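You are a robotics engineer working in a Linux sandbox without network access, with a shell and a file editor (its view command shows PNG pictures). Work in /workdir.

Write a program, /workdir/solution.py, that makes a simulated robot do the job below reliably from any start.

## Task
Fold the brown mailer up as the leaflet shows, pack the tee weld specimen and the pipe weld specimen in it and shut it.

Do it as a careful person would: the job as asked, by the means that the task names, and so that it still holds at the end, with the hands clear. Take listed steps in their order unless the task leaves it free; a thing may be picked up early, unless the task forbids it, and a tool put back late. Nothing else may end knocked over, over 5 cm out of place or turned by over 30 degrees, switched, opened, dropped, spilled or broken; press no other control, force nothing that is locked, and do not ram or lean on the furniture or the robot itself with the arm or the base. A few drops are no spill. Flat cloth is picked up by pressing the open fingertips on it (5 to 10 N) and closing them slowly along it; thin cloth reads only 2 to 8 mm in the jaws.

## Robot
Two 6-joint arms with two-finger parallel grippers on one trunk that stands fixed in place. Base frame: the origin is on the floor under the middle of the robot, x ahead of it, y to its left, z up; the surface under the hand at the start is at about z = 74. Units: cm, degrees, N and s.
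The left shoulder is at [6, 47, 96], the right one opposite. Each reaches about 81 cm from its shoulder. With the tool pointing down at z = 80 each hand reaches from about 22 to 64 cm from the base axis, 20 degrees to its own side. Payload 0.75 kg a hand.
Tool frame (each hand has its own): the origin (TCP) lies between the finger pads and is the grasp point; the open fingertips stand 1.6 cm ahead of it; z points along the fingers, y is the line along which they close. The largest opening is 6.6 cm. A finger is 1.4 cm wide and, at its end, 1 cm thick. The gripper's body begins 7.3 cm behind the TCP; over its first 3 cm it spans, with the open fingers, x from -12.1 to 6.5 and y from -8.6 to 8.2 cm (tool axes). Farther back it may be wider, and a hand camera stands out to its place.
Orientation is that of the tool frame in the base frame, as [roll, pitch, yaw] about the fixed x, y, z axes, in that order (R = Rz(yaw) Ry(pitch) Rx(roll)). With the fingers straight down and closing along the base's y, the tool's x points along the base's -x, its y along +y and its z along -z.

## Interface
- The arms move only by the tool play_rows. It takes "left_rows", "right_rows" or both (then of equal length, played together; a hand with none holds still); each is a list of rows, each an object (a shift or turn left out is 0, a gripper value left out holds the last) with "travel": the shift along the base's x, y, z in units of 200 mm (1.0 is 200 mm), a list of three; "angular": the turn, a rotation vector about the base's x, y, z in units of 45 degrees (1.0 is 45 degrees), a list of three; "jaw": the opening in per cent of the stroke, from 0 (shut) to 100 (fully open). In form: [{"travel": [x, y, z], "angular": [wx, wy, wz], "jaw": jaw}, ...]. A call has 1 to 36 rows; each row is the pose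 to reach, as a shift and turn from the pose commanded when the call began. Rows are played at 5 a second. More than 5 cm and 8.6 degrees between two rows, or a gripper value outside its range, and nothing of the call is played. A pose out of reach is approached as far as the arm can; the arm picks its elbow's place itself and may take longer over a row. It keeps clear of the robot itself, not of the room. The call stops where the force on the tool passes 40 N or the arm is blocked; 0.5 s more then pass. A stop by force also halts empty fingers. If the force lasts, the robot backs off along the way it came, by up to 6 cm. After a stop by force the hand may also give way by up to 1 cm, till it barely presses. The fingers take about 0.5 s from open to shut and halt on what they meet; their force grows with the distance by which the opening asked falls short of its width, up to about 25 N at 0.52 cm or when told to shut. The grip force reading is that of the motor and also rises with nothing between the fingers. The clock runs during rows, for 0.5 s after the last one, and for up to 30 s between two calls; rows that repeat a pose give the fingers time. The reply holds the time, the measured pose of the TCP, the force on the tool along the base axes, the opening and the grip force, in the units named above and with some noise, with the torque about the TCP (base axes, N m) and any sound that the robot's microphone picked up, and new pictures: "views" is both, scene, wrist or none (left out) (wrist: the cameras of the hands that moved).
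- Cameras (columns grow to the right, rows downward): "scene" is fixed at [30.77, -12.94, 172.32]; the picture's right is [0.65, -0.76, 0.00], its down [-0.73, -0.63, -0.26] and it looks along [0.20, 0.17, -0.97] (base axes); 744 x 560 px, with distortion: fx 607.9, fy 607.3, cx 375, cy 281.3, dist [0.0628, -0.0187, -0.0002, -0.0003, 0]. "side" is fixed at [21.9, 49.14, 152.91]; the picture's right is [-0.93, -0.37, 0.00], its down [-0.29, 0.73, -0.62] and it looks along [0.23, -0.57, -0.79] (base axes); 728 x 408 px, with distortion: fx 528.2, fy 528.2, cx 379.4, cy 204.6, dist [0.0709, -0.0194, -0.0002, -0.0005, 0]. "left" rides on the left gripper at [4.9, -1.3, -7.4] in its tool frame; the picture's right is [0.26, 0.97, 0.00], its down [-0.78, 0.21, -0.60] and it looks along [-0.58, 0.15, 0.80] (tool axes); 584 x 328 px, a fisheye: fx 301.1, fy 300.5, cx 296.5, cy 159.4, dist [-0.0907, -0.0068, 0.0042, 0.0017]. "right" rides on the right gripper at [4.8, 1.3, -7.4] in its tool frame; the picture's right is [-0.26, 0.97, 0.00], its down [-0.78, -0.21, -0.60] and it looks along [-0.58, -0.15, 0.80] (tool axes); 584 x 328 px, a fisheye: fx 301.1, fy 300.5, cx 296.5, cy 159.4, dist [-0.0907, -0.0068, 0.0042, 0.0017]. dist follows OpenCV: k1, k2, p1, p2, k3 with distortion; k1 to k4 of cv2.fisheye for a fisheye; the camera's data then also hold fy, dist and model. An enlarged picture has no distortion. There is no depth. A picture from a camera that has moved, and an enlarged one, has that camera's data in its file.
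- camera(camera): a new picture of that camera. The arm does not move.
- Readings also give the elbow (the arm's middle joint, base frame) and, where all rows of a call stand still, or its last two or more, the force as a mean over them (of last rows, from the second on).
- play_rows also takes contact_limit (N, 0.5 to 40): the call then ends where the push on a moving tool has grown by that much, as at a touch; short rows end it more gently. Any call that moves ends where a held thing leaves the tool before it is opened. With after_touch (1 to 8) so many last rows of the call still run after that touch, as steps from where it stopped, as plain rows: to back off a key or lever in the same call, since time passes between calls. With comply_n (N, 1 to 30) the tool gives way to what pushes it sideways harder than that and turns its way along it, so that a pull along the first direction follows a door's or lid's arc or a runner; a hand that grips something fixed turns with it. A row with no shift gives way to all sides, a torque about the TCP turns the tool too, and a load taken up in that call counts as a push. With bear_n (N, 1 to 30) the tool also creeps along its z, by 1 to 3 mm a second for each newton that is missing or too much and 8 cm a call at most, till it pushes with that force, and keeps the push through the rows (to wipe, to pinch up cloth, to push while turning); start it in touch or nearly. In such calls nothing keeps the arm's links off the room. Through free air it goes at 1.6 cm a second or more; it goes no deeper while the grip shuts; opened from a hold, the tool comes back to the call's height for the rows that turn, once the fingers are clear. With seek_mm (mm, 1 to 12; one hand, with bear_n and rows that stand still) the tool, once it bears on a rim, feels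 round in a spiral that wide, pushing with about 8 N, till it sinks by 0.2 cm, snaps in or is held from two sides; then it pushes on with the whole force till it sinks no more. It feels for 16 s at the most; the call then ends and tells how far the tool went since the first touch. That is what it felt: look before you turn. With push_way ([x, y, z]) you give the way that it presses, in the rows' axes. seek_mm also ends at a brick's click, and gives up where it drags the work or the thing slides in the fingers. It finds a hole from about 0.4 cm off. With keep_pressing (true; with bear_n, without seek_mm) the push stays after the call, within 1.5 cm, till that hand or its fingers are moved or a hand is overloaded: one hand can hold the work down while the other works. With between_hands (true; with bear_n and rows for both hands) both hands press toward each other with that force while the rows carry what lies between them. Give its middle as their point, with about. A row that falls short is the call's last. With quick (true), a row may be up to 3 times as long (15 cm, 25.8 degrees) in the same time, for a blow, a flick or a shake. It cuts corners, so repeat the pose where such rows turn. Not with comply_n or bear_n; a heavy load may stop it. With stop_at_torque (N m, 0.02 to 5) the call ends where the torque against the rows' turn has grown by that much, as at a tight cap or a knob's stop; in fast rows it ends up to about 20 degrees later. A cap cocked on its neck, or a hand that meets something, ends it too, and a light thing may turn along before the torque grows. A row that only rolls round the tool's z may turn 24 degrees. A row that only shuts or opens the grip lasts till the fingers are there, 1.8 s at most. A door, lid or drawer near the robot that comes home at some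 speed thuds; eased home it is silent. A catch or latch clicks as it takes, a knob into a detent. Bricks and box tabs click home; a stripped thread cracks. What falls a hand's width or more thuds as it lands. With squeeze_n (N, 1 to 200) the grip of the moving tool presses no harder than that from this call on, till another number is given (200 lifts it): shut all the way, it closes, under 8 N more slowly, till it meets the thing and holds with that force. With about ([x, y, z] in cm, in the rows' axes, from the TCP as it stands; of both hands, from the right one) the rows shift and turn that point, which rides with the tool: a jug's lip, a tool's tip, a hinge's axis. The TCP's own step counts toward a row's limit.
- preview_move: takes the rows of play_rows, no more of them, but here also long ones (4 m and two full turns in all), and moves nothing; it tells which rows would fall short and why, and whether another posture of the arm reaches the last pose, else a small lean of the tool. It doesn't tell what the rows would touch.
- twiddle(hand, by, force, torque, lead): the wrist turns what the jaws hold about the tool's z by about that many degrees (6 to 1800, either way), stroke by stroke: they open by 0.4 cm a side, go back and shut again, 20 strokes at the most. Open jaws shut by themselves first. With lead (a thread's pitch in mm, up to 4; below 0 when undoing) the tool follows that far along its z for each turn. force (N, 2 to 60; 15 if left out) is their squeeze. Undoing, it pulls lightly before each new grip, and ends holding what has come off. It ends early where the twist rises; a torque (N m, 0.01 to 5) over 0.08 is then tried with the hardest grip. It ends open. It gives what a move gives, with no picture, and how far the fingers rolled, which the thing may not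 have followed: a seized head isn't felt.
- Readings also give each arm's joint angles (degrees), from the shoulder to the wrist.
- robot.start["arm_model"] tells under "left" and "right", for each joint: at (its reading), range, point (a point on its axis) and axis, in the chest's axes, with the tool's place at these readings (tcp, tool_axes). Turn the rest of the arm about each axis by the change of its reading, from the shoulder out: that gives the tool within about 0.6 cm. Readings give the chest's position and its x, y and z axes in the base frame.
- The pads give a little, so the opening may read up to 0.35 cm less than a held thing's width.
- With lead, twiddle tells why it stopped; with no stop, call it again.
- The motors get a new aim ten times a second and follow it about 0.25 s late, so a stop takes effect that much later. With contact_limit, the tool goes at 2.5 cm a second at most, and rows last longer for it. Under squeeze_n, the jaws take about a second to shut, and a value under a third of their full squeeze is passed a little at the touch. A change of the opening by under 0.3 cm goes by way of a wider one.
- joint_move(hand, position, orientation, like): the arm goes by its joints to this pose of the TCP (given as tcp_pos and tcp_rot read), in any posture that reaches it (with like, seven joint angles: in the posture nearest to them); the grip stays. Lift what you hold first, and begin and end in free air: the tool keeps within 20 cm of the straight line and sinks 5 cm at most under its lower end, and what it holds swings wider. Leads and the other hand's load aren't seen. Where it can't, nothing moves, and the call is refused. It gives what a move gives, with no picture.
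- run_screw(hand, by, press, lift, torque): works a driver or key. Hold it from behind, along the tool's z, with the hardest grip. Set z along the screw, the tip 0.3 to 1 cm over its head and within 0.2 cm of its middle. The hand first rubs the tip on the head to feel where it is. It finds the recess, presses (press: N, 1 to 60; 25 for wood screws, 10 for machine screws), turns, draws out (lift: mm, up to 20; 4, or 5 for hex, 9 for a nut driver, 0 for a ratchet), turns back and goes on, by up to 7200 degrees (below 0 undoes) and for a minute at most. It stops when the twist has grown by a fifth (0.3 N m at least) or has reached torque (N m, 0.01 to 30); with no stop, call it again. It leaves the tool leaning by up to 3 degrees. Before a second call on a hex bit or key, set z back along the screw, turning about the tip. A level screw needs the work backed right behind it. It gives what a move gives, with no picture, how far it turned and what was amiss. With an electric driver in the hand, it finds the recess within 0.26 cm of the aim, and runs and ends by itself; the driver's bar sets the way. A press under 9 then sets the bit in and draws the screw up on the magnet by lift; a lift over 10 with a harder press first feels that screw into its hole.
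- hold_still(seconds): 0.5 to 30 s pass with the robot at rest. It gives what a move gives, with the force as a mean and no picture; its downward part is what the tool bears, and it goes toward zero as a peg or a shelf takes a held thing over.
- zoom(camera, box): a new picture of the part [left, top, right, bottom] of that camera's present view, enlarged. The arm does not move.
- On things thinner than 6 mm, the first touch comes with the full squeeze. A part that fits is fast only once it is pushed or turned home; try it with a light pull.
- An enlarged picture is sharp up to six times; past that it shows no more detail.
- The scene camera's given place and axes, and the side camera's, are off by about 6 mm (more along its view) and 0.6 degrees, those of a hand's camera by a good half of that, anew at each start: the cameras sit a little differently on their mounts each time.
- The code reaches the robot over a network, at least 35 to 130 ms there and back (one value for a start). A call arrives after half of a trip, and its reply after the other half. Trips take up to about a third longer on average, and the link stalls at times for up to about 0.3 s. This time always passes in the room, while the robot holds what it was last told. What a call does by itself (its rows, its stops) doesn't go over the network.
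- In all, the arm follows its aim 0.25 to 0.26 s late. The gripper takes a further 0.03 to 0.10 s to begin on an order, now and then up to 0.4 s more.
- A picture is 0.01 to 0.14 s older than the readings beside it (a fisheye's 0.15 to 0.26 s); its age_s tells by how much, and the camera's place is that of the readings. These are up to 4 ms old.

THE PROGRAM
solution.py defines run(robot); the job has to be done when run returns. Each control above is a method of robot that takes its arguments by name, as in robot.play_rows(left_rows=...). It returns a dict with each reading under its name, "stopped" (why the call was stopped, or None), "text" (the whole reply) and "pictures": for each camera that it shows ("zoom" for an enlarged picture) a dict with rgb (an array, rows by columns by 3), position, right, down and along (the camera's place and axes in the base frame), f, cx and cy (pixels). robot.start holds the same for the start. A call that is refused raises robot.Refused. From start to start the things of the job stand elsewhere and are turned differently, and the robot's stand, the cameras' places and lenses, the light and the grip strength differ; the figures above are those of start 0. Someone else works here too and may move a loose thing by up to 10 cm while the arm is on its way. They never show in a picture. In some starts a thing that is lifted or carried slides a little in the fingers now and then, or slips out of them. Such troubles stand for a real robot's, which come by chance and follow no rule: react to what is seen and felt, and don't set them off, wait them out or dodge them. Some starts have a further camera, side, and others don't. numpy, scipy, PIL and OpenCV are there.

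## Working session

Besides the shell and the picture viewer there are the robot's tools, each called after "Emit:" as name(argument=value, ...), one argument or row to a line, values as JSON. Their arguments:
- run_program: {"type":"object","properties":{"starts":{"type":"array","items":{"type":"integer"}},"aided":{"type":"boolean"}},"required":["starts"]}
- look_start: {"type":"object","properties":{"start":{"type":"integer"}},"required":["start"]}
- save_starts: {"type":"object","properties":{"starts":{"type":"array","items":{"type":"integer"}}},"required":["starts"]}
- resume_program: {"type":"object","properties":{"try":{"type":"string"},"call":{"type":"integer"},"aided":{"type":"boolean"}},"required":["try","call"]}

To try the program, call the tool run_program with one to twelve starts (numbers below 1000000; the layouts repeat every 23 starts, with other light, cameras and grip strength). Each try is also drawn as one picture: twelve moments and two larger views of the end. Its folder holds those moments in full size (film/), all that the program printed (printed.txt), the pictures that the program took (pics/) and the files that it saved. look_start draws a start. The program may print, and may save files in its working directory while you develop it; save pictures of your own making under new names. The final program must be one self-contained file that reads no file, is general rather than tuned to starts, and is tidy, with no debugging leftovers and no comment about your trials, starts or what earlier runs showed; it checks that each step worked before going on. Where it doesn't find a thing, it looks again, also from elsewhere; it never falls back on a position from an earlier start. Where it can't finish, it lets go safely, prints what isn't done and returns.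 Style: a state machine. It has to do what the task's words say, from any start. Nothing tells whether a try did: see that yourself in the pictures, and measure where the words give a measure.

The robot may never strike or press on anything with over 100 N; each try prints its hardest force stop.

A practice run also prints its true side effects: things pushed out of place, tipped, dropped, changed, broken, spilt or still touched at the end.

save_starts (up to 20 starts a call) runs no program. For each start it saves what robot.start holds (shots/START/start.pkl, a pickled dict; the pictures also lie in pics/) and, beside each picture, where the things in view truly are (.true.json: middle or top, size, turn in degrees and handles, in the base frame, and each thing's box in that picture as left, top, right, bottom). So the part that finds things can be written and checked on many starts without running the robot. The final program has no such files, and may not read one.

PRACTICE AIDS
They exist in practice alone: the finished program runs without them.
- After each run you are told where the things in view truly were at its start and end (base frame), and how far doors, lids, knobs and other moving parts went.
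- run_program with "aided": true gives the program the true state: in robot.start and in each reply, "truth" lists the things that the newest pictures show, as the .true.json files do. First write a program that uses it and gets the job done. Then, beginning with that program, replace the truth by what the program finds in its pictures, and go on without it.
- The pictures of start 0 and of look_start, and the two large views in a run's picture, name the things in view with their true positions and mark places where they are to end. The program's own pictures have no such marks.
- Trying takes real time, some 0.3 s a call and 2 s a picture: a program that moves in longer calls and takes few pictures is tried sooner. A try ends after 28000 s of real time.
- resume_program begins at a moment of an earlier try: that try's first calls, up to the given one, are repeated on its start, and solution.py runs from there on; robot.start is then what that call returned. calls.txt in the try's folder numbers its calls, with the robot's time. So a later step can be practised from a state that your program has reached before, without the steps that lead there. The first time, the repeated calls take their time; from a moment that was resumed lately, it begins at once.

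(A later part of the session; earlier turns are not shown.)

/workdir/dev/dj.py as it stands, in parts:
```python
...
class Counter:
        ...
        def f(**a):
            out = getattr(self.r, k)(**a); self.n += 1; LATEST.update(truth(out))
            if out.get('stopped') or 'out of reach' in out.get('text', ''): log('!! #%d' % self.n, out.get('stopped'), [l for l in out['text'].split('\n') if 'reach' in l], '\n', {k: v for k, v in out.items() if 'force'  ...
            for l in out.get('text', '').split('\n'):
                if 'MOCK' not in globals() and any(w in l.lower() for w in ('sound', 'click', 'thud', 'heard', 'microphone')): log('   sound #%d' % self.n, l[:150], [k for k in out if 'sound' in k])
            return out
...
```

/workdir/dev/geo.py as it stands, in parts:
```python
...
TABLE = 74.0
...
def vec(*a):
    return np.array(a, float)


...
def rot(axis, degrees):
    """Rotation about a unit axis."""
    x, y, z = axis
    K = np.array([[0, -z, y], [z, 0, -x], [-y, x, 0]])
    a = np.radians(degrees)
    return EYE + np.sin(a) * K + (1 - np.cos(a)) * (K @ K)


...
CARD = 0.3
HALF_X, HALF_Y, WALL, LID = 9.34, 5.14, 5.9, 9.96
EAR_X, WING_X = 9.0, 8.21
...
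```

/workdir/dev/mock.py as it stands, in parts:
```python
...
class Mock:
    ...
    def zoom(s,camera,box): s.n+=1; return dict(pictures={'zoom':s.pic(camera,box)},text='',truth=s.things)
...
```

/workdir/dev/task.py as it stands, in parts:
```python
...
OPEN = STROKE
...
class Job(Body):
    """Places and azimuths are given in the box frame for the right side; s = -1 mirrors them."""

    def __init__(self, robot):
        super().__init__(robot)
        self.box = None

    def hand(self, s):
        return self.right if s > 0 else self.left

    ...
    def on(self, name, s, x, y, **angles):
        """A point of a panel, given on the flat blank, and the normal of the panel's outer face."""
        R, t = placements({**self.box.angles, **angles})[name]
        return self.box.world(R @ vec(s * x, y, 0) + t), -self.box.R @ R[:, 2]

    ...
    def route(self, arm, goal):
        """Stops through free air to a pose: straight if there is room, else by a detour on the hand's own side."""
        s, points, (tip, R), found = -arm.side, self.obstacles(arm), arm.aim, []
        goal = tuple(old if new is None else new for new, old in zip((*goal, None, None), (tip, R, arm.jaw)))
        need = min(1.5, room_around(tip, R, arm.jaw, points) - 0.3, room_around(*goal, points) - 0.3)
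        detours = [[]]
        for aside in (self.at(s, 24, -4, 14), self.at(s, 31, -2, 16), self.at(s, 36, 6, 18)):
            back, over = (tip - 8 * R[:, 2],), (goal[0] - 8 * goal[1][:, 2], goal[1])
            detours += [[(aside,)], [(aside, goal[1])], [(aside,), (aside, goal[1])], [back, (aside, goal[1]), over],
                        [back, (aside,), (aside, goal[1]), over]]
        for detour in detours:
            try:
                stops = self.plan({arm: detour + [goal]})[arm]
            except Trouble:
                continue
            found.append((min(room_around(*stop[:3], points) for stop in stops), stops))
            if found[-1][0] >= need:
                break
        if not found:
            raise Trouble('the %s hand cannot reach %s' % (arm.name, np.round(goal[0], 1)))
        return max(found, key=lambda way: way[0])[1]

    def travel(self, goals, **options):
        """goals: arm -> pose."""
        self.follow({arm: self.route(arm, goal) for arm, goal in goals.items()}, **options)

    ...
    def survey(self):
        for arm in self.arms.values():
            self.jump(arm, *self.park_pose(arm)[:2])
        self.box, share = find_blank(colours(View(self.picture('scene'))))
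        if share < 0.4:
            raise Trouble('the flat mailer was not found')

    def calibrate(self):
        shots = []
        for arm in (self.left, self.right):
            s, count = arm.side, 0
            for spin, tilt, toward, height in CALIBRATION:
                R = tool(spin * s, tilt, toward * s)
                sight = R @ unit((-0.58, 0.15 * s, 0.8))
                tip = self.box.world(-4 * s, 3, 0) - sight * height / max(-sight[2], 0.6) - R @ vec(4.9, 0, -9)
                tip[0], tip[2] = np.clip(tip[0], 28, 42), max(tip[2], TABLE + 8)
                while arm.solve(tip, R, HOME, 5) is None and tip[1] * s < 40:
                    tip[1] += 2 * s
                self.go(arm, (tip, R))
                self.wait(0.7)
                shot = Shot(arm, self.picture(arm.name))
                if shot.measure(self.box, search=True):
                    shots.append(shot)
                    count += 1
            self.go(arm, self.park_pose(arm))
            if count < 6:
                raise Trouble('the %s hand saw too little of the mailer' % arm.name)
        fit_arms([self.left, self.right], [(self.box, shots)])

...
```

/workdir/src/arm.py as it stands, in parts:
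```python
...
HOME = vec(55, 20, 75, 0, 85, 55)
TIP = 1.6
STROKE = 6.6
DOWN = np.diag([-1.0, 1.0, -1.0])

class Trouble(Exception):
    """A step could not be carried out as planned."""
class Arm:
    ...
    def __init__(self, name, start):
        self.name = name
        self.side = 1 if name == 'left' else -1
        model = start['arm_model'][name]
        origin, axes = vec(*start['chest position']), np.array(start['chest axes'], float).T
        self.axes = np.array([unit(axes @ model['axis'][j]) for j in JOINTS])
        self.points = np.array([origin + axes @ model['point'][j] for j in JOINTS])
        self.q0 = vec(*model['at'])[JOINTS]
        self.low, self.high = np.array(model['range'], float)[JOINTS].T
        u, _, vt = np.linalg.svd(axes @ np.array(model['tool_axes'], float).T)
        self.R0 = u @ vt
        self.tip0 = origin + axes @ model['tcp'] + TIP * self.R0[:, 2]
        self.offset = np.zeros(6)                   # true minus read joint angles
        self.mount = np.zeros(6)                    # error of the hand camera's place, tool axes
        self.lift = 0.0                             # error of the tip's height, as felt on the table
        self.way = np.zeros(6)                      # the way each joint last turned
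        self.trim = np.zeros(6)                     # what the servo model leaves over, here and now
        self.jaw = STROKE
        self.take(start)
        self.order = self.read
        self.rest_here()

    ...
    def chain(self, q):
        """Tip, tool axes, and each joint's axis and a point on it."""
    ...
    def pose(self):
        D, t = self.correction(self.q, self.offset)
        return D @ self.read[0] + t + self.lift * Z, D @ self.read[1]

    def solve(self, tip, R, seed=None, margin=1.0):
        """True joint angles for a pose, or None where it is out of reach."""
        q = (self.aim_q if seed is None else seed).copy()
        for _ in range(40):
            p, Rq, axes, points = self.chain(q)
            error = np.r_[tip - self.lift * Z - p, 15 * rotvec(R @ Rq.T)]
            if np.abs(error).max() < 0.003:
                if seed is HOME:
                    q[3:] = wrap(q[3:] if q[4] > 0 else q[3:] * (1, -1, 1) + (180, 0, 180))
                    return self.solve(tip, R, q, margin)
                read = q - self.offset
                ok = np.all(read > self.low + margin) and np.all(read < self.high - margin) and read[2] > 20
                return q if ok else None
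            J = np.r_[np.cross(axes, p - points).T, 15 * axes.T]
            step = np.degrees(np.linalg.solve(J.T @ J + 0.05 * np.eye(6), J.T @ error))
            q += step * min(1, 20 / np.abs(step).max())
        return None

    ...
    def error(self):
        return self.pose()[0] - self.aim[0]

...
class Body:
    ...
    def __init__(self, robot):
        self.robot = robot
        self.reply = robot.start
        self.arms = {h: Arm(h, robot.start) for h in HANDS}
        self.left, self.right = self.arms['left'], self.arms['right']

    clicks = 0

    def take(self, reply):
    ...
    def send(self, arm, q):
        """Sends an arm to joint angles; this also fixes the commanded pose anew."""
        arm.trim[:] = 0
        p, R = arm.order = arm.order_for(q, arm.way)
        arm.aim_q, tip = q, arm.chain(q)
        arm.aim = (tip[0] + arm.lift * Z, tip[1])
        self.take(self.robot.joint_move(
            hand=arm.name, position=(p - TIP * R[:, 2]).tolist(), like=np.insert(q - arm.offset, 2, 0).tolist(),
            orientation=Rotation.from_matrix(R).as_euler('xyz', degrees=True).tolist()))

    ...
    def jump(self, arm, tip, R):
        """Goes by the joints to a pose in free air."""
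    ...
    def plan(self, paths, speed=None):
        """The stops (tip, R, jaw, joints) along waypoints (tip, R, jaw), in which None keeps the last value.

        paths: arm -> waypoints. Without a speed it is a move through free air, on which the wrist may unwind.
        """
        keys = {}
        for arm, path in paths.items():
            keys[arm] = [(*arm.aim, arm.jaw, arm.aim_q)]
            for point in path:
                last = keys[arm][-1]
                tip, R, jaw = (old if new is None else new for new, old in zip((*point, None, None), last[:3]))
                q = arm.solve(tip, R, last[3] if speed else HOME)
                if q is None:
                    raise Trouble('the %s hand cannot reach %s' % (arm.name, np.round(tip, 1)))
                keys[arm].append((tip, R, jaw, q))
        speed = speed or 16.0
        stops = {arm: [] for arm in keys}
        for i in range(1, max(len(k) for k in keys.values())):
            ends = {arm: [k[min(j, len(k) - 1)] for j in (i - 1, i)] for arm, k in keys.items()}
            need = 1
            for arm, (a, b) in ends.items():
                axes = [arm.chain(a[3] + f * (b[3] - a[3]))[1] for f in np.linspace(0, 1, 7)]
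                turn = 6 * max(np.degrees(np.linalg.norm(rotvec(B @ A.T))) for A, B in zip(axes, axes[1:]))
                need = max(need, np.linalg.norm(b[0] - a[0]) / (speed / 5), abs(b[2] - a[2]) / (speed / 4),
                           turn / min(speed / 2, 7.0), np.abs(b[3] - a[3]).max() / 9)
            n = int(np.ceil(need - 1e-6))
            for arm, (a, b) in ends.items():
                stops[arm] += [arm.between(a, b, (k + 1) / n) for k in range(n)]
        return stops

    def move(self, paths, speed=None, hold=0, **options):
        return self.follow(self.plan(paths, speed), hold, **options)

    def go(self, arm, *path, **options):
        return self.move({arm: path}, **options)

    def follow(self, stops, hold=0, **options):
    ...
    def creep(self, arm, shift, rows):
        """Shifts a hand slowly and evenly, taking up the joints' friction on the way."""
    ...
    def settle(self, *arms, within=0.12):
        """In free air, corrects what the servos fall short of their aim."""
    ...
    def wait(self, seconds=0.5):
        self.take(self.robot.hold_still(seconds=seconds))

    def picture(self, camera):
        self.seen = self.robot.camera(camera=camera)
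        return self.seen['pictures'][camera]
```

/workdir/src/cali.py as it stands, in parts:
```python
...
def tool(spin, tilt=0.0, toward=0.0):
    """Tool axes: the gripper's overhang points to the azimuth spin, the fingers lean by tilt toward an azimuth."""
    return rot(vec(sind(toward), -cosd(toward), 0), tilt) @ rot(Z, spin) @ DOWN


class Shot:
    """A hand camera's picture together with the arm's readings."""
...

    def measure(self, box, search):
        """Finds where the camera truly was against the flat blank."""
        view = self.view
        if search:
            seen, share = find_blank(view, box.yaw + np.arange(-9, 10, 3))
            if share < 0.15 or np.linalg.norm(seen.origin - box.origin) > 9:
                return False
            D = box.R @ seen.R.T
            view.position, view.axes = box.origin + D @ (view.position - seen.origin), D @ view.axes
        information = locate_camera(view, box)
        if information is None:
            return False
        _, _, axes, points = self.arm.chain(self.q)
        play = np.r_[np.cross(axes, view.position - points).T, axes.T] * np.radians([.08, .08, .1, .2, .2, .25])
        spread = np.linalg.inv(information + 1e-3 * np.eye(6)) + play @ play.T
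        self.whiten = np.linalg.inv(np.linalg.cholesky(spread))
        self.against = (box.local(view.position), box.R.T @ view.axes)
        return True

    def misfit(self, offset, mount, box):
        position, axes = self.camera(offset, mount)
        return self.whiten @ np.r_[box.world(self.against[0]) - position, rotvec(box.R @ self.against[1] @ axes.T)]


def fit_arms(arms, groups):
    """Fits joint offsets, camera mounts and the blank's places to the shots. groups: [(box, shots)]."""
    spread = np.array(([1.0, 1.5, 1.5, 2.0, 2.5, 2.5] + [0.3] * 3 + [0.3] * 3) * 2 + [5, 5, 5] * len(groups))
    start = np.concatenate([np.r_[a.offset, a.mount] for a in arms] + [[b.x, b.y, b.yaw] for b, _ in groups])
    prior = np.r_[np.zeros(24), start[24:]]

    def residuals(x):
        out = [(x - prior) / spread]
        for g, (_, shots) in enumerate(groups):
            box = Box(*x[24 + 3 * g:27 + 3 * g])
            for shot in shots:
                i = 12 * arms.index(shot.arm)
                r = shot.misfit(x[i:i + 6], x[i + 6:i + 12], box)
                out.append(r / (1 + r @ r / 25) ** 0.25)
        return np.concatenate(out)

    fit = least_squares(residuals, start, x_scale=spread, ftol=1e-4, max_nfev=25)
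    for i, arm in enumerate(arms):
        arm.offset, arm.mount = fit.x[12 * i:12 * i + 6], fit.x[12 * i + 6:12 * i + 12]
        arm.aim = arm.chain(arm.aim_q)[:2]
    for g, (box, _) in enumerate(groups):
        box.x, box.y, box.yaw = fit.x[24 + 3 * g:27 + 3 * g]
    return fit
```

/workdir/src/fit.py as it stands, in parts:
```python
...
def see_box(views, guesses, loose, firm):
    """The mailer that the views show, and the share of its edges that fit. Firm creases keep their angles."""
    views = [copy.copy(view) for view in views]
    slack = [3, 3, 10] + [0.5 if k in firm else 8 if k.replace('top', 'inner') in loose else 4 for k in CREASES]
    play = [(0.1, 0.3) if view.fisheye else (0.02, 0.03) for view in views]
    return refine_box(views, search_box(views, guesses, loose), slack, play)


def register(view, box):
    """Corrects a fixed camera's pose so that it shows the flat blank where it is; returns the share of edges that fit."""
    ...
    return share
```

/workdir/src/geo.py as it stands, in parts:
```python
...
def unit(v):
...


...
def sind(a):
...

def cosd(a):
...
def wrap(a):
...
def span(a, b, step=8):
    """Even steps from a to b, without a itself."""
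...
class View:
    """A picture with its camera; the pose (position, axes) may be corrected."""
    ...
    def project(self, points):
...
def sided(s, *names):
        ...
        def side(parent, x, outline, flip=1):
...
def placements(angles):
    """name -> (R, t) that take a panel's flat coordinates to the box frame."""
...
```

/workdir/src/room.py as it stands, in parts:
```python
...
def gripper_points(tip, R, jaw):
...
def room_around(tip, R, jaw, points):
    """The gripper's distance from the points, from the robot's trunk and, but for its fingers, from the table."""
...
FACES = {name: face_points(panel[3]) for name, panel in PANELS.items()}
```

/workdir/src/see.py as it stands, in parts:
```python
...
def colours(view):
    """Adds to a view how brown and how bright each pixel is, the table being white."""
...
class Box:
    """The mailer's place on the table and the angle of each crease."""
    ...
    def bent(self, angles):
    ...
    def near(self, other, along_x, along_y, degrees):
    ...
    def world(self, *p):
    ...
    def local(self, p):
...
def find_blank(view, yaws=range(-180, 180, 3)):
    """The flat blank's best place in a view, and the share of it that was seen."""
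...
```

```bash
cd /workdir; python3 - <<'E'
s=open('src/arm.py').read()
s=s.replace('''        self.left, self.right = self.arms['left'], self.arms['right']

    clicks = 0
''','''        self.left, self.right = self.arms['left'], self.arms['right']
        self.clicks = 0
''')
s=s.replace('''        self.seen = self.robot.camera(camera=camera)
        return self.seen['pictures'][camera]''','''        return self.robot.camera(camera=camera)['pictures'][camera]''')
s=s.replace("TIP = 1.6\nSTROKE = 6.6\n","TIP = 1.6\nOPEN = 6.6\n").replace('STROKE','OPEN')
open('src/arm.py','w').write(s)
s=open('src/room.py').read()
s+='''

def card_points(box):
    places = placements(box.angles)
    return box.world(np.concatenate([FACES[name] @ R.T + t for name, (R, t) in places.items()]))


def clearance(R, jaw):
    """How far the lowest corner of the fingers lies under their middle."""
    return abs(R[2, 1]) * (1.0 + jaw / 2) + abs(R[2, 0]) * 0.7


def against(point, normal, R):
    """The pose in which the shut fingers' end touches a face at a point."""
    n = np.abs(normal @ R)
    return point + normal * (0.7 * n[0] + n[1] + CARD / 2), R, 0.0
'''
open('src/room.py','w').write(s)
E
cat > src/hands.py <<'E'


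# ---------------------------------------------------------------- moving about the mailer and looking at it

CALIBRATION = ((0, 0, 0, 27), (-45, 10, -50, 24), (-80, 25, -90, 22), (-165, 15, -70, 24), (-110, 0, 0, 22),
               (70, 15, -70, 24), (0, 35, -90, 22), (0, 20, -10, 20), (20, 0, 0, 18), (-30, 40, -120, 20))
PARKING = ((30, 38, 92), (26, 16, 104), (22, 50, 106))
LOOKOUTS = (((22, -4.5, 19), (160, 25, 160)), ((24, -8, 23), (150, 28, 150)))
SQUARE = -90.0


class Hands(Body):
    """Places and azimuths are given in the box frame for the right side; s = -1 mirrors them."""

    def __init__(self, robot):
        super().__init__(robot)
        self.box = None                             # the mailer as last seen, or as expected since
        self.scene = None                           # the scene camera, once it has been set against the arms
        self.firm = {'topR', 'innerR', 'topL', 'innerL'}

    def hand(self, s):
        return self.right if s > 0 else self.left

    def at(self, s, x, y, z):
        return self.box.world(s * x, y, z)

    def way(self, x, y, z):
        return self.box.R @ vec(x, y, z)

    def facing(self, s, spin, tilt=0.0, toward=0.0):
        return self.box.R @ (tool(spin, tilt, toward) if s > 0 else tool(180 - spin, tilt, 180 - toward))

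    def leaning(self, lean, R):
        """Tool axes turned about the long creases, the fingers toward the lid's side."""
        return rot(self.way(1, 0, 0), lean) @ R

    def on(self, name, s, x, y, **angles):
        """A point of a panel, given on the flat blank, and the normal of the panel's outer face."""
        R, t = placements({**self.box.angles, **angles})[name]
        return self.box.world(R @ vec(s * x, y, 0) + t), -self.box.R @ R[:, 2]

    def park_pose(self, arm, which=0):
        return vec(*PARKING[which]) * (1, arm.side, 1), tool(0), OPEN

    def look_pose(self, s, which=0):
        (x, y, z), (spin, tilt, toward) = LOOKOUTS[which]
        frame = Box(np.clip(self.box.x, 32, 42), np.clip(self.box.y, -10, 10), SQUARE)
        R = tool(spin, tilt, toward) if s > 0 else tool(180 - spin, tilt, 180 - toward)
        return frame.world(s * x, y, z), frame.R @ R, OPEN

    # ------------------------------------------------------------ free air

    def obstacles(self, arm):
        card, other = card_points(self.box), self.hand(arm.side)
        return np.r_[card[card[:, 2] > TABLE + 1], gripper_points(*other.aim, other.jaw)]

    def route(self, arm, goal):
        """Stops through free air to a pose: straight if there is room, else by a detour on the hand's own side."""
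        s, points, (tip, R), found = -arm.side, self.obstacles(arm), arm.aim, []
        goal = tuple(old if new is None else new for new, old in zip((*goal, None, None), (tip, R, arm.jaw)))
        need = min(1.5, room_around(tip, R, arm.jaw, points) - 0.3, room_around(*goal, points) - 0.3)
        detours = [[]]
        for aside in (self.at(s, 24, -4, 14), self.at(s, 31, -2, 16), self.at(s, 36, 6, 18)):
            back, over = (tip - 8 * R[:, 2],), (goal[0] - 8 * goal[1][:, 2], goal[1])
            detours += [[(aside,)], [(aside, goal[1])], [(aside,), (aside, goal[1])], [back, (aside, goal[1]), over],
                        [back, (aside,), (aside, goal[1]), over]]
        for detour in detours:
            try:
                stops = self.plan({arm: detour + [goal]})[arm]
            except Trouble:
                continue
            found.append((min(room_around(*stop[:3], points) for stop in stops), stops))
            if found[-1][0] >= need:
                break
        if not found:
            raise Trouble('the %s hand cannot reach %s' % (arm.name, np.round(goal[0], 1)))
        return max(found, key=lambda way: way[0])[1]

    def travel(self, goals, **options):
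        """goals: arm -> pose."""
        self.follow({arm: self.route(arm, goal) for arm, goal in goals.items()}, **options)

    def rise(self, *arms, by=4.0):
        self.move({arm: [(arm.aim[0] + by * Z,)] for arm in arms}, speed=8)

    def withdraw(self):
        """Lets go of whatever the fingers hold and draws both hands back."""
        for arm in self.arms.values():
            tip, R = arm.aim
            jaw = min(max(arm.gap, arm.jaw) + 2.0, OPEN)
            for back in (-8 * R[:, 2] + 2 * Z, 7 * Z, -4 * R[:, 2], 3 * Z):
                try:
                    self.go(arm, (tip + 0.5 * Z, R, jaw), (tip + back,), speed=6, squeeze_n=200)
                    break
                except (Trouble, self.robot.Refused):
                    continue

    def press(self, spots, level=CARD, give=0.6):
        """Sets hands down on the card or the table until their arms give way by so much. spots: arm -> (point, R, jaw).

        Returns how much higher than expected each hand has come to rest.
        """
        def pose(arm, height):
            point, R, jaw = spots[arm]
            return point + 1.3 * min(height, 0) * R[:, 2] * (1, 1, 0) + (level + clearance(R, jaw) + height) * Z, R, jaw

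        self.move({arm: [pose(arm, 3), pose(arm, 0.8)] for arm in spots})
        self.settle(*spots)
        self.move({arm: [pose(arm, -max(give + 0.1, 0.5))] for arm in spots}, speed=2.5, hold=1)
        felt = {arm: arm.pose()[0][2] - pose(arm, 0)[0][2] for arm in spots}
        if max(felt.values()) > 0.8:
            raise Trouble('something lies under the fingers')
        light = {arm: [pose(arm, max(felt[arm], -0.7) - give - 0.05)] for arm in spots if arm.error()[2] < give - 0.1}
        if light:
            self.move(light, speed=2.5, hold=1)
        return felt

    # ------------------------------------------------------------ looking

    def overhead(self, middle, radius):
        """An enlarged picture from the scene camera."""
        camera = self.scene or View(self.robot.start['pictures']['scene'])
        half = min(radius * camera.f[0] / np.linalg.norm(middle - camera.position), camera.h / 2)
        column, row = np.clip(camera.project(middle), half / 2, (camera.w - half / 2, camera.h - half / 2))
        corners = np.clip([column - half, row - half, column + half, row + half], 0, (camera.w, camera.h) * 2)
        view = colours(View(self.robot.zoom(camera='scene', box=corners.astype(int).tolist())['pictures']['zoom']))
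        view.position, view.axes = camera.position, camera.axes
        return view

    def find_mailer(self):
        for which in range(len(PARKING)):
            for arm in self.arms.values():
                self.jump(arm, *self.park_pose(arm, which)[:2])
            box, share = find_blank(colours(View(self.picture('scene'))))
            if share > 0.4:
                return box
        raise Trouble('the flat mailer was not found')

    def shoot(self, arm, box):
        """Pictures of the flat blank from one hand in many postures."""
        shots, s = [], arm.side
        for spin, tilt, toward, height in CALIBRATION:
            R = tool(spin * s, tilt, toward * s)
            sight = R @ unit((-0.58, 0.15 * s, 0.8))
            tip = box.origin + vec(3, 4 * s, 0) - sight * height / max(-sight[2], 0.6) - R @ vec(4.9, 0, -9)
            tip[0], tip[2] = np.clip(tip[0], 28, 42), max(tip[2], TABLE + 8)
            while arm.solve(tip, R, HOME, 5) is None and tip[1] * s < 40:
                tip[1] += 2 * s
            self.go(arm, (tip, R))
            self.wait(0.7)
            shots.append(Shot(arm, self.picture(arm.name)))
        self.go(arm, self.park_pose(arm))
        shots = [shot for shot in shots if shot.measure(box)]
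        if len(shots) < 6:
            raise Trouble('the %s hand saw too little of the mailer' % arm.name)
        return shots

    def calibrate(self):
        """Finds the errors of both arms and of the scene camera, with the flat blank as the target."""
        box = self.find_mailer()
        for arm in self.arms.values():
            self.go(arm, self.park_pose(arm))
        before = self.overhead(box.world(0, 6, 0), 32)
        register(before, box)
        shots = self.shoot(self.left, box) + self.shoot(self.right, box)
        view = self.overhead(box.world(0, 6, 0), 32)
        view.position, view.axes = before.position, before.axes
        if not see_box([view], [box], (), CREASES)[0].near(box, 0.4, 0.4, 1.0):
            raise Trouble('the mailer has been moved')
        fit_arms([self.left, self.right], [(box, shots)])
        if register(view, box) < 0.5:
            raise Trouble('the scene camera does not show the mailer clearly')
        self.box, self.scene = box, View(self.robot.start['pictures']['scene'])
        self.scene.position, self.scene.axes = view.position, view.axes

    def look(self, loose=(), others=()):
        """Finds the mailer anew. loose: the creases that have been worked on; others: what else it may be like."""
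        found = []
        for which in range(len(LOOKOUTS)):
            self.travel({self.hand(s): self.look_pose(s, which) for s in (1, -1)})
            self.wait(0.7)
            views = [Shot(arm, self.picture(arm.name)).view for arm in self.arms.values()]
            views.append(self.overhead(self.box.world(0, 3, 4), 32))
            firm = {name for name in self.firm if name.replace('top', 'inner') not in loose}
            for doubtful in (loose, [name for name in CREASES if name not in firm and 'top' not in name]):
                found.append(see_box(views, [self.box, *others], doubtful, firm))
                box, share = max(found, key=lambda sight: sight[1])
                if share > 0.52:
                    self.box = box
                    return
        if share < 0.35:
            raise Trouble('the mailer is not seen clearly')
        self.box = box
E
cat > src/folds.py <<'E'


# ---------------------------------------------------------------- folding

class Folds(Hands):
    """Card springs back to a little over half of its fold, so each crease is bent well past its final angle."""

    def sweep(self, arm, name, pose, to, speed=8):
        """Leads a hand along pose(angle) while a crease goes to an angle."""
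        self.go(arm, *[pose(a) for a in span(self.box.angles[name], to)], speed=speed)
        self.box.angles[name] = to

    # ------------------------------------------------------------ from flat to the first grip

    def drag(self, goal):
        """Slides the flat blank to a place with both hands pressing on it."""
        turn = np.clip(wrap(goal.yaw - self.box.yaw), -80, 80)
        goal = Box(goal.x, goal.y, self.box.yaw + turn, self.box.angles)
        stages = [self.box.toward(goal, f) for f in np.linspace(0, 1, 2 + int(abs(turn) / 8))]
        across = 14 * vec(1, 0, 0) if abs(wrap(self.box.yaw - SQUARE)) < 90 else 14 * vec(-1, 0, 0)
        paths = {}
        for arm in self.arms.values():
            points = [stage.world(-arm.side * across) for stage in stages]
            tools = [tool(0, tilt, -55 * arm.side) for tilt in (0, 12, 24, 36, 45)]
            tools = [R for R in tools if all(arm.solve(p, R, HOME, 8) is not None for p in points)]
            if not tools:
                raise Trouble('the %s hand cannot follow the mailer' % arm.name)
            paths[arm] = [(p, tools[0], 0.0) for p in points]
        self.move({arm: [(path[0][0] + 10 * Z, *path[0][1:])] for arm, path in paths.items()})
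        self.press({arm: path[0] for arm, path in paths.items()}, give=0.7)
        self.move({arm: [(vec(p[0], p[1], arm.aim[0][2]),) for p, _, _ in path[1:]] for arm, path in paths.items()},
                  speed=5, hold=3)
        self.box = goal
        self.rise(*paths, by=10)

    def peel_wing(self):
        """Raises the right wing: a finger presses on its edge and takes it along by friction."""
        arm, holder, now = self.right, self.left, max(self.box.angles['wingR'], 0)
        hold, R = self.facing(1, 135, 25, 45), self.facing(1, 90, 21, 72)
        hinge, out = self.at(1, WING_X, 16.7, 0), self.way(1, 0, 0)
        self.move({holder: [(self.at(1, -6, 16.7, 6), hold, 0)], arm: [(self.at(1, 15, 16.7, 6), R, 0)]})
        self.press({holder: (self.at(1, -6, 16.7, 0), hold, 0)})
        felt = self.press({arm: (hinge + (WING + 1.45) * out, R, 0.0)}, level=0, give=0.15)[arm]
        ground = np.clip(felt, -0.4, 0.3) + clearance(R, 0) - WING * sind(now)
        edge = hinge + (WING * cosd(now) - 0.5) * out
        self.move({arm: [(vec(*edge[:2], arm.aim[0][2]),)], holder: [(holder.aim[0] + 0.5 * out,)]}, speed=5)
        self.creep(arm, 0.5 * Z, 6)
        self.creep(arm, 0.5 * Z, 6)
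        for a in span(now + 8, 88, 15):
            reach = WING * cosd(a) + 1.0 - np.interp(a, (30, 75), (1.5, 0.2))
            self.go(arm, (hinge + reach * out + (WING * sind(min(a, 58 + now)) + ground) * Z,), speed=5)
        self.wait(4)
        self.go(arm, (self.at(1, 14, 16.7, 5),), (self.at(1, 14, 16.7, 9),), speed=8)
        self.rise(holder)
        self.box.angles['wingR'] = 46

    def wing_grip(self, back, wing, lead=0.0, play=0.0, out=0.0):
        """Fingers astride the right wing's edge; they are steeper than the wing by lead."""
        edge = self.on('wingR', 1, 13.15, 17.0, back=back, lid=0, wingR=wing)[0]
        R = self.box.R @ placements({'back': back, 'wingR': wing + lead})['wingR'][0]
        across = 2.1 * sind(lead) / cosd(lead)
        return edge + R @ vec(out - 2.1, 0, across / 2), R @ np.array([-Y, Z, -X]).T, across + 2 * play

    def lift_lid(self, most=88):
        """Lifts the lid by its wing, which starts the back wall's crease."""
        arm, holder = self.right, self.left
        hold, spot = self.facing(-1, 70, 35, 100), self.at(-1, 3, 1, 0)
        back, wing = max(self.box.angles['back'], 0), self.box.angles['wingR']
        lead = max(54 - wing, 0)
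        start = self.wing_grip(back, wing, lead, 1.2, 4.5)
        self.move({holder: [(spot + 8 * Z, hold, 0)], arm: [(start[0] + 5 * Z, *start[1:]), start]})
        self.press({holder: (spot, hold, 0)})
        self.settle(arm)
        self.go(arm, self.wing_grip(back, wing, lead, 1.2), self.wing_grip(back, wing, lead, 0.3), speed=5)
        self.go(arm, *[self.wing_grip(back, wing + a, lead - a, 0.3) for a in span(0, lead)],
                self.wing_grip(back, wing + lead), speed=2, hold=2, squeeze_n=12)
        self.sweep(arm, 'back', lambda a: self.wing_grip(a, np.interp(a, (back + 8, 70), (wing + lead, -16))), most, 10)
        self.wait(8)
        self.sweep(arm, 'back', lambda a: self.wing_grip(a, -3), 54, 12)
        self.box.angles.update(back=46, wingR=3)
        self.go(arm, self.wing_grip(53, -3, 0, 1.3), self.wing_grip(53, -3, 0, 1.3, 6), speed=12, squeeze_n=200)
        self.rise(holder, by=8)

    def front_grip(self, wall, floor=0.0, lead=0.0, play=0.0, out=0.0):
        """Fingers astride the front wall's edge. Wall and floor are slopes; the fingers are steeper by lead."""
        hinge = vec(4.6, HALF_Y - 2 * HALF_Y * cosd(floor), 2 * HALF_Y * sind(floor) + 0.4)
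        edge = hinge + WALL * vec(0, -cosd(wall), sind(wall))
        up, normal = vec(0, -cosd(wall + lead), sind(wall + lead)), vec(0, sind(wall + lead), cosd(wall + lead))
        along = -up * cosd(8) - X * sind(8)
        across = 3.3 * sind(lead) / cosd(lead)
        return (self.box.world(edge + (out - 3.3) * up + across / 2 * normal),
                self.box.R @ np.array([np.cross(along, normal), -normal, along]).T, min(across + 2 * play, OPEN))

    def raise_front(self, place, most=110):
        """Presses the raised lid down, which tips the front wall into the air, and bends that wall in the other hand."""
        arm, holder, back = self.right, self.left, self.box.angles['back']
        R = self.facing(-1, 0, 22, 135)

        def on_lid(angle, off=0.0):
            point, normal = self.on('lid', -1, 4.0, HALF_Y + 10.0, back=angle, lid=0)
            return against(point - off * normal, -normal, R)

        self.go(holder, (on_lid(back)[0] + 5 * Z, R, 0), on_lid(back, 1.5))
        self.go(holder, *[on_lid(a) for a in span(back, 2)], speed=6)
        floor = back - 4
        wall = floor + max(self.box.angles['front'], 0)
        lead = max(72 - wall, 0)
        self.go(arm, self.front_grip(wall, floor, lead, 3, 12), self.front_grip(wall, floor, lead, 3, 5))
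        self.settle(arm)
        self.go(arm, self.front_grip(wall, floor, lead, 3), self.front_grip(wall, floor, lead, 0.2), speed=6)
        self.go(arm, *[self.front_grip(wall + a, floor, lead - a) for a in span(0, lead, 5)], speed=4, hold=2)
        self.go(holder, (holder.aim[0] + 14 * Z,), self.look_pose(-1))
        self.go(arm, *[self.front_grip(np.interp(f, (0, floor), (85, wall + lead)), f) for f in span(floor, 0, 5)], speed=10)
        self.box = self.box.toward(place, 1).bent({'front': 85})
        self.go(arm, self.front_grip(85), speed=6)
        self.sweep(arm, 'front', self.front_grip, most, 10)
        self.wait(5)
        self.go(arm, *[self.front_grip(a) for a in span(most, 80)], self.front_grip(60, 0, 20, 3), speed=10, hold=2)
        self.box.angles['front'] = 60
        self.rise(arm, by=8)

    # ------------------------------------------------------------ front and back walls

    def hold_flap(self):
        """Presses the left side flap on the table with open fingers."""
        R, spot = self.facing(-1, 0, 18, 180), self.at(-1, 17.8, 0, 0)
        self.go(self.left, (spot + 12 * Z, R, OPEN))
        self.press({self.left: (spot, R, OPEN)}, give=0.7)

    def set_front(self, most=158):
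        arm, R = self.right, self.facing(1, 105, 20, 172)

        def pose(front, off=0.0):
            point, normal = self.on('front', 1, 3.2, -HALF_Y - np.interp(front, (90, 125), (4.9, 4.4)), front=front)
            if front < 90:
                point, normal = point - self.way(0, cosd(front), 0), self.way(0, -1, 0)
            return against(point + off * normal, normal, R)

        self.hold_flap()
        start = pose(self.box.angles['front'], 1.3)
        self.go(arm, (start[0] + 9 * Z, R, 0), start)
        self.sweep(arm, 'front', pose, most)
        self.wait(11)
        self.sweep(arm, 'front', pose, 70, 12)
        self.box.angles['front'] = 88
        self.rise(arm, self.left, by=10)

    def set_back(self, most=158):
        arm = self.right

        def pose(back, r=16.8, off=0.0):
            R = self.facing(1, 190, 58, np.interp(r, (12, 16.8), (216, np.interp(back, (45, 100), (178, 195)))))
            point, normal = self.on('back', 1, 6.2, HALF_Y + r, back=back)
            return against(point + off * normal, normal, R)

        self.hold_flap()
        start = pose(self.box.angles['back'], off=2.5)
        self.go(arm, (self.at(1, 20, -4, 16), start[1], 0), (start[0] + self.way(8, 0, 0),), start)
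        self.sweep(arm, 'back', pose, 128)
        self.go(arm, *[pose(128, r) for r in span(16.8, 4.5, 1)], speed=8)
        self.sweep(arm, 'back', partial(pose, r=4.5), most)
        self.wait(12)
        self.sweep(arm, 'back', partial(pose, r=4.5), 89, 10)
        self.box.angles['back'] = 86
        self.go(arm, (arm.aim[0] + self.way(11, 2, 2),), (self.at(1, 21, 0, 10),))
        self.rise(self.left, by=12)

    def wall_grip(self, s, x, lean, jaw=0.0, height=3.0, roll=0.0):
        """Fingers astride the front wall; roll tips the mailer about the floor's edge on this hand's side."""
        point = self.on('front', s, x, -HALF_Y - 2.2, front=90 - (min(lean, 5) if jaw else lean))[0] + (height - 2.2) * Z
        edge, turn = self.at(s, HALF_X, 0, 0), rot(self.way(0, 1, 0), s * roll)
        return edge + turn @ (point - edge), turn @ self.leaning(lean, self.facing(s, 0, 15, 180)), jaw

    def hold_wall(self, s, x):
        """Grips the front wall from above, at x toward the hand's own side."""
        arm, grip = self.hand(s), partial(self.wall_grip, s, x)
        self.go(arm, grip(25, 4, 14), grip(17, 4, 7.5))
        self.settle(arm)
        self.go(arm, grip(9, 4, 4.5), grip(4, 2), grip(4, 0.6), speed=6)
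        self.go(arm, grip(4), speed=2, hold=3)
        self.box.angles['front'] = 86

    def leave_wall(self, s, x):
        grip = partial(self.wall_grip, s, x)
        self.go(self.hand(s), grip(4, 2.5), grip(10, 4, 4.5), grip(17, 4, 7.5), grip(25, 4, 14), speed=10)

    def slide(self, goal):
        """Takes the mailer by its front wall and slides it to a place."""
        s, start, path = 1 if self.box.y < goal.y else -1, self.box, []
        self.hold_wall(s, 2.0)
        for share in span(0, 1, 0.25):
            self.box = start.toward(goal, share)
            path.append(self.wall_grip(s, 2.0, 4))
        self.go(self.hand(s), *path, speed=5, hold=2)
        self.leave_wall(s, 2.0)

    # ------------------------------------------------------------ ears and sides

    def fold_ear(self, s, name, most=156):
        arm, wall, way = (self.hand(s), 'front', -1) if name[0] == 'f' else (self.hand(s), 'back', 1)
        first, last = (vec(150, 56, 180), vec(170, 60, 180)) if way < 0 else (vec(150, 56, 188), vec(160, 60, 162))

        def pose(ear, off=0.0):
            R = self.facing(s, *first + (last - first) * np.clip(ear / 90, 0, 1))
            radius = np.interp(ear, (0, 90, 120), (4.1, 3.1, 2.8))
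            point, normal = self.on(name, s, EAR_X + radius, way * (HALF_Y + 2.3), **{name: ear, wall: 86})
            return against(point + off * normal, normal, R)

        start = pose(self.box.angles[name], 1.4)
        self.go(arm, (start[0] + self.way(8 * s, 0, 5), start[1], 0), (start[0] + self.way(5 * s, 0, 1),), start)
        self.sweep(arm, name, pose, most)
        self.wait(7)
        self.sweep(arm, name, pose, 75, 10)
        self.box.angles[name] = 86
        self.go(arm, (self.at(s, 20, 0, 8),))

    def back_stop(self, s, off=0.0):
        """Fingers behind the back wall."""
        point, normal = self.on('back', s, 7.3, HALF_Y + 4.1)
        return against(point + off * normal, normal, self.facing(s, 188, 65, 207))

    def straighten_back(self, s):
        """Pushes the back wall upright from behind."""
        arm, start = self.hand(s), self.back_stop(s, 1.0)
        self.travel({arm: (start[0] + self.way(7 * s, 0, 1), start[1], 0)})
        self.go(arm, start)
        self.box.angles['back'] = 95
        self.go(arm, self.back_stop(s), speed=4, hold=8)
        self.box.angles['back'] = 87
        self.go(arm, self.back_stop(s, 0.8), (start[0] + self.way(8 * s, 0, 1),), speed=12)

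    def under_side(self, s, angle):
        """Fingers under the side flap, which stands at an angle."""
        outer, top, inner = sided(s, 'outer', 'top', 'inner')
        tilt = np.interp(angle, (20, 90), (55, 24))
        R = self.facing(s, np.interp(tilt, (24, 35, 45, 55), (265, 220, 175, 160)), tilt, 180)
        point, normal = self.on(inner, s, np.interp(angle, (35, 90), (20.1, 19.1)), -2, **{outer: angle, top: 0, inner: 0})
        return against(point + 1.5 * sind(max(35 - angle, 0)) * normal, normal, R)

    def over_side(self, s, angle, wall=90.0):
        """One finger on the inner wall, which has been rolled over by an angle, and the other outside the outer wall."""
        outer, top, inner = sided(s, 'outer', 'top', 'inner')
        tilt = np.interp(angle, (0, 90, 165), (24, 14, 0))
        R = self.leaning(np.interp(angle, (0, 60), (0, 8)), self.facing(s, np.interp(angle, (0, 30), (265, 270)), tilt, 180))
        along = np.interp(angle, (0, 60, 135, 148, 160, 180), (19.1, 19.0, 20.5, 20.8, 21.3, 20.5))
        point, normal = self.on(inner, s, along, -2, **{outer: wall, top: angle / 2, inner: angle / 2})
        n = np.abs(normal @ R)
        finger = point + normal * (0.7 * n[0] + 0.5 * n[1] + CARD / 2)
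        out = R[:, 1] * np.sign(R[:, 1] @ self.way(s, 0, 0))
        room = HALF_X + WALL * cosd(wall) + np.interp(angle, (75, 120, 160, 180), (1.6, 0.5, 0.4, 0.1)) - s * self.box.local(finger)[0]
        jaw = np.clip(room / cosd(tilt) - 0.5, 0, OPEN * min(angle / 50, 1))
        return finger + out * (0.5 + jaw / 2), R, jaw

    def raise_side(self, s):
        """Stands a side flap up. If it lies on the table, the hand on the front wall tips the mailer to let a finger under."""
        arm, holder, outer = self.hand(s), self.hand(-s), sided(s, 'outer')[0]
        flat = self.box.angles[outer] < 22
        now = 14 if flat else self.box.angles[outer] - 8
        start = self.under_side(s, now)
        self.travel({arm: (start[0] + self.way(4 * s, 0, 0.3), start[1], 0)})
        if flat:
            self.go(holder, *[self.wall_grip(-s, 5.5, 4, roll=a) for a in (5, 10)], speed=8)
        self.go(arm, start, speed=8)
        if flat:
            self.go(holder, *[self.wall_grip(-s, 5.5, 4, roll=a) for a in (5, 0)], speed=6)
        self.box.angles[outer] = now
        self.sweep(arm, outer, partial(self.under_side, s), 90)

    def lower_side(self, s):
        arm, outer = self.hand(s), sided(s, 'outer')[0]
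        self.sweep(arm, outer, partial(self.under_side, s), 36, 14)
        self.box.angles[outer] = 43
        self.go(arm, (arm.aim[0] + self.way(4 * s, 0, 0),))

    def catch_side(self, s):
        """Stands up a side that has been rolled over before and has sprung back; returns how far it is rolled."""
        arm, (outer, top, inner) = self.hand(s), (self.box.angles[name] for name in sided(s, 'outer', 'top', 'inner'))
        start = self.over_side(s, top + inner, outer)
        self.travel({arm: (start[0] + self.way(1.5 * s, 0, 4), *start[1:])})
        self.go(arm, *[self.over_side(s, top + inner + 10 * f, outer + f * (90 - outer)) for f in np.linspace(0, 1, 6)], speed=6)
        self.box.angles[sided(s, 'outer')[0]] = 90
        return top + inner + 10

    def roll_side(self, s, now=0.0):
        """Rolls the inner wall over the ears, pinches the side and presses its tab into the floor's slot."""
        arm, clicks = self.hand(s), self.clicks
        self.go(self.hand(-s), self.wall_grip(-s, 5.5, 1), speed=6)
        for a, b in ((now, max(now, 148)), (max(now, 148), 160), (160, 168), (168, 180)):
            self.go(arm, *[self.over_side(s, c) for c in span(a, b, 4)], speed=6)
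        self.box.angles.update(zip(sided(s, 'top', 'inner', 'fear', 'bear'), (95, 85, 90, 90)))
        low = arm.aim[0]
        for up, squeeze in ((0, 8), (1.0, 10), (1.5, 13)):
            self.go(arm, (low + up * Z, None, 0), speed=4, hold=2, squeeze_n=6)
            self.go(arm, (None, None, 0), hold=4, squeeze_n=200)
            self.go(arm, (low + (up / 2 - 1.2) * Z,), speed=2, hold=2, squeeze_n=squeeze)
            if self.clicks > clicks:
                break
        self.go(arm, (None, None, 2.5), (arm.aim[0] - 8 * arm.aim[1][:, 2],), speed=8, squeeze_n=200)
        self.travel({arm: self.look_pose(s)})

    # ------------------------------------------------------------ wings, tuck flap and lid

    def lid_grip(self, s, jaw=0.0, up=0.0, lean=3.0):
        """Fingers astride the upright lid, from above; it leans forward by lean."""
        point = self.on('lid', s, 3.0, 18.6 + up, lid=90 + lean - self.box.angles['back'])[0]
        return point, self.leaning(lean + up, self.facing(s, 0, 8 + 2 * up, 180)), jaw

    def fold_wing(self, s, most=176):
        arm, holder, name, grip = self.hand(s), self.hand(-s), sided(s, 'wing')[0], partial(self.lid_grip, -s)

        def pose(wing, off=0.0):
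            R = self.facing(s, 150, 62, np.interp(wing, (0, 90), (188, 162)))
            point, normal = self.on(name, s, WING_X + np.interp(wing, (0, 90, 120), (4.3, 3.4, 3.1)), 17.0, **{name: wing})
            return against(point + off * normal, normal, R)

        self.travel({holder: grip(OPEN, 3.5, 19)})
        self.go(holder, grip(OPEN, 3.5), speed=12)
        self.settle(holder)
        self.go(holder, grip(OPEN, 0.5), grip(0.8), speed=7)
        self.go(holder, grip(), speed=2, hold=3)
        self.box.angles['lid'] = 93 - self.box.angles['back']
        start = pose(self.box.angles[name], 1.4)
        self.travel({arm: (start[0] + self.way(5 * s, 0, 0), start[1], 0)})
        self.go(arm, start)
        self.sweep(arm, name, pose, most)
        self.wait(7)
        self.sweep(arm, name, pose, 80, 10)
        self.box.angles[name] = 92
        self.go(arm, (self.at(s, 20, 0, 14),))
        self.go(holder, grip(5), grip(5, 3.5), grip(5, 3.5, 19), speed=12)
        self.box.angles['lid'] = 0

    def tuck_grip(self, lid, tuck, jaw=0.0, up=0.0):
        """Fingers astride the tuck flap, from its free end."""
        point = self.on('tuck', 1, 0.0, 22.7, lid=lid, tuck=tuck)[0]
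        R = self.leaning(self.box.angles['back'] - 90 + lid + tuck, self.facing(1, 180, 23, 180))
        return point - up * R[:, 2], R, jaw

    def fold_tuck(self, most=88):
        arm, lid, now = self.right, self.box.angles['lid'], self.box.angles['tuck']
        self.travel({self.left: self.park_pose(self.left), arm: self.tuck_grip(lid, now, 5, 6)})
        self.settle(arm)
        self.go(arm, self.tuck_grip(lid, now, 5), self.tuck_grip(lid, now, 0.8), speed=8)
        self.go(arm, self.tuck_grip(lid, now), speed=2, hold=3)
        self.box.angles['back'] += 2
        self.sweep(arm, 'tuck', lambda a: self.tuck_grip(lid + np.interp(a - now, (0, 10, 60), (0, 5, 3)), a), most, 7)
        self.wait(7)
        rest = 0.58 * most
        self.sweep(arm, 'tuck', partial(self.tuck_grip, lid), rest, 10)
        self.go(arm, self.tuck_grip(lid, rest, 3), self.tuck_grip(lid, rest, 3, 6), speed=10)
        self.box.angles['back'] -= 2

    def on_tuck(self, lid, tuck, off=0.0, spare=OPEN):
        """One finger on the tuck flap; the other is clear of the lid by spare."""
        R = self.leaning(max(lid + tuck / 2 - 90, 20), self.facing(1, 180, np.interp(lid, (0, 30), (22, 10)), 180))
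        across = R[:, 1] * np.sign(R[:, 1] @ self.way(0, 1, 0))
        point, normal = self.on('tuck', 1, -4.0, 21.0 + np.interp(lid + tuck, (50, 100, 125), (4.3, 4.0, 3.5)), lid=lid, tuck=tuck)
        n = np.abs(normal @ R)
        inner = point + normal * (0.7 * n[0] + 0.5 * n[1] + off) + 0.5 * across
        point, normal = self.on('lid', 1, -4.0, 18.0, lid=lid)
        jaw = ((point - inner) @ normal + 0.7 * abs(normal @ R[:, 0])) / (across @ normal) + spare
        jaw = min(jaw, np.interp(lid, (6, 22), (0, OPEN)))
        return inner + across * jaw / 2, R, jaw

    def on_lid(self, lid, lean, jaw):
        """The rear finger on the lid."""
        R = self.leaning(lean, self.facing(1, 180, np.interp(lean, (0, 30), (16, 10)), 180))
        across = R[:, 1] * np.sign(R[:, 1] @ self.way(0, 1, 0))
        point, normal = self.on('lid', 1, -4.0, 17.8, lid=lid)
        return point + normal * 0.7 * abs(normal @ R[:, 0]) - across * jaw / 2, R, jaw

    def shut_lid(self):
        """Pinches the tuck flap in behind the front wall and presses the lid home, the other hand backing the mailer."""
        arm, holder, lid, tuck = self.right, self.left, self.box.angles['lid'], self.box.angles['tuck']
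        start, stop = self.on_tuck(lid, tuck, 2.0), self.back_stop(-1, 1.0)
        self.travel({holder: (stop[0] + self.way(-7, 0, 1), stop[1], 0), arm: (start[0] + 2.5 * Z, *start[1:])})
        self.move({holder: [stop], arm: [start]}, speed=8)
        self.settle(holder, arm)
        self.box.angles['back'] = 90
        self.move({holder: [self.back_stop(-1, -0.2)], arm: [self.on_tuck(lid, tuck)]}, speed=4)
        stages = [(lid, tuck, OPEN, 0)] + [stage for stage in TUCKING if stage[1] > tuck + 5 and (stage[0] > lid - 8 or stage[1] > 100)]
        for a, b in zip(stages, stages[1:]):
            poses = [(self.on_tuck(c[0], c[1], 0, c[2]), c[3]) for c in np.linspace(a, b, 3)[1:]]
            self.go(arm, *[(tip + push * self.way(0.5, 1, -0.4), R, jaw) for (tip, R, jaw), push in poses], speed=6)
        for stage in PRESSING:
            self.go(arm, self.on_lid(*stage), speed=6)
        self.box.angles.update(lid=90, tuck=90)
        self.wait(15)
        self.go(arm, self.on_lid(94, 16, OPEN), self.on_lid(94, 16, 3.0), speed=4, hold=4)
        self.go(arm, self.on_lid(94, 16, 4.5), speed=4)
        self.go(arm, (arm.aim[0] + 1.5 * Z,), speed=2)
        self.move({arm: [(arm.aim[0] + 2 * Z,), (arm.aim[0] + 8 * Z,)],
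                   holder: [self.back_stop(-1, 1.0), (self.at(-1, 18, 8, 8),)]}, speed=8)


# lid, tuck flap, the rear finger's room over the lid, and how far the hand leads against the card's spring
TUCKING = ((8, 55, OPEN, 0), (15, 70, OPEN, 0), (24, 85, OPEN, 0.2), (35, 98, 3, 0.6), (43, 108, 1.0, 1.0),
           (47, 114, -0.25, 0.8), (51, 119, -0.3, 0.4), (60, 119, -0.3, 0.3), (68, 117, -0.3, 0.3))
# lid, the fingers' lean and their opening
PRESSING = ((72, 22, 4.0), (77, 3, 4.2), (82, 3, OPEN), (92, 6, OPEN), (101, 8, OPEN))
E
sed -i 's/def measure(self, box, search):/def measure(self, box):/' src/cali.py
python3 - <<'E'
s=open('/workdir/src/cali.py').read()
s=s.replace('''        if search:
            seen, share = find_blank(view, box.yaw + np.arange(-9, 10, 3))
            if share < 0.15 or np.linalg.norm(seen.origin - box.origin) > 9:
                return False
            D = box.R @ seen.R.T
            view.position, view.axes = box.origin + D @ (view.position - seen.origin), D @ view.axes
''','''        seen, share = find_blank(view, box.yaw + np.arange(-9, 10, 3))
        if share < 0.15 or np.linalg.norm(seen.origin - box.origin) > 9:
            return False
        D = box.R @ seen.R.T
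        view.position, view.axes = box.origin + D @ (view.position - seen.origin), D @ view.axes
''')
a=s.index('def fit_arms')
s=s[:a]+'''def fit_arms(arms, box, shots):
    """Fits the joints' offsets, the cameras' mounts and the blank's place to the shots."""
    spread = np.array(([1.0, 1.5, 1.5, 2.0, 2.5, 2.5] + [0.3] * 6) * 2 + [5, 5, 5])
    prior = np.r_[np.zeros(24), box.x, box.y, box.yaw]

    def residuals(x):
        out, place = [(x - prior) / spread], Box(*x[24:])
        for shot in shots:
            i = 12 * arms.index(shot.arm)
            r = shot.misfit(x[i:i + 6], x[i + 6:i + 12], place)
            out.append(r / (1 + r @ r / 25) ** 0.25)
        return np.concatenate(out)

    x = least_squares(residuals, prior, x_scale=spread, ftol=1e-4, max_nfev=25).x
    for i, arm in enumerate(arms):
        arm.aim_q = arm.aim_q + x[12 * i:12 * i + 6] - arm.offset
        arm.offset, arm.mount = x[12 * i:12 * i + 6], x[12 * i + 6:12 * i + 12]
        arm.aim = arm.chain(arm.aim_q)[:2]
    return Box(*x[24:])
'''
open('/workdir/src/cali.py','w').write(s)
s=open('/workdir/src/hands.py').read()
s=s.replace("        fit_arms([self.left, self.right], [(box, shots)])\n","        box = fit_arms([self.left, self.right], box, shots)\n")
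open('/workdir/src/hands.py','w').write(s)
s=open('/workdir/src/arm.py').read()
s=s.replace("        self.lift = 0.0                             # error of the tip's height, as felt on the table\n","")
s=s.replace(" + self.lift * Z, D @",", D @").replace("tip - self.lift * Z - p","tip - p").replace('''        arm.aim_q, tip = q, arm.chain(q)
        arm.aim = (tip[0] + arm.lift * Z, tip[1])
''','''        arm.aim_q, arm.aim = q, arm.chain(q)[:2]
''')
assert 'lift' not in s
open('/workdir/src/arm.py','w').write(s)
E
```

```text
(no output)
```

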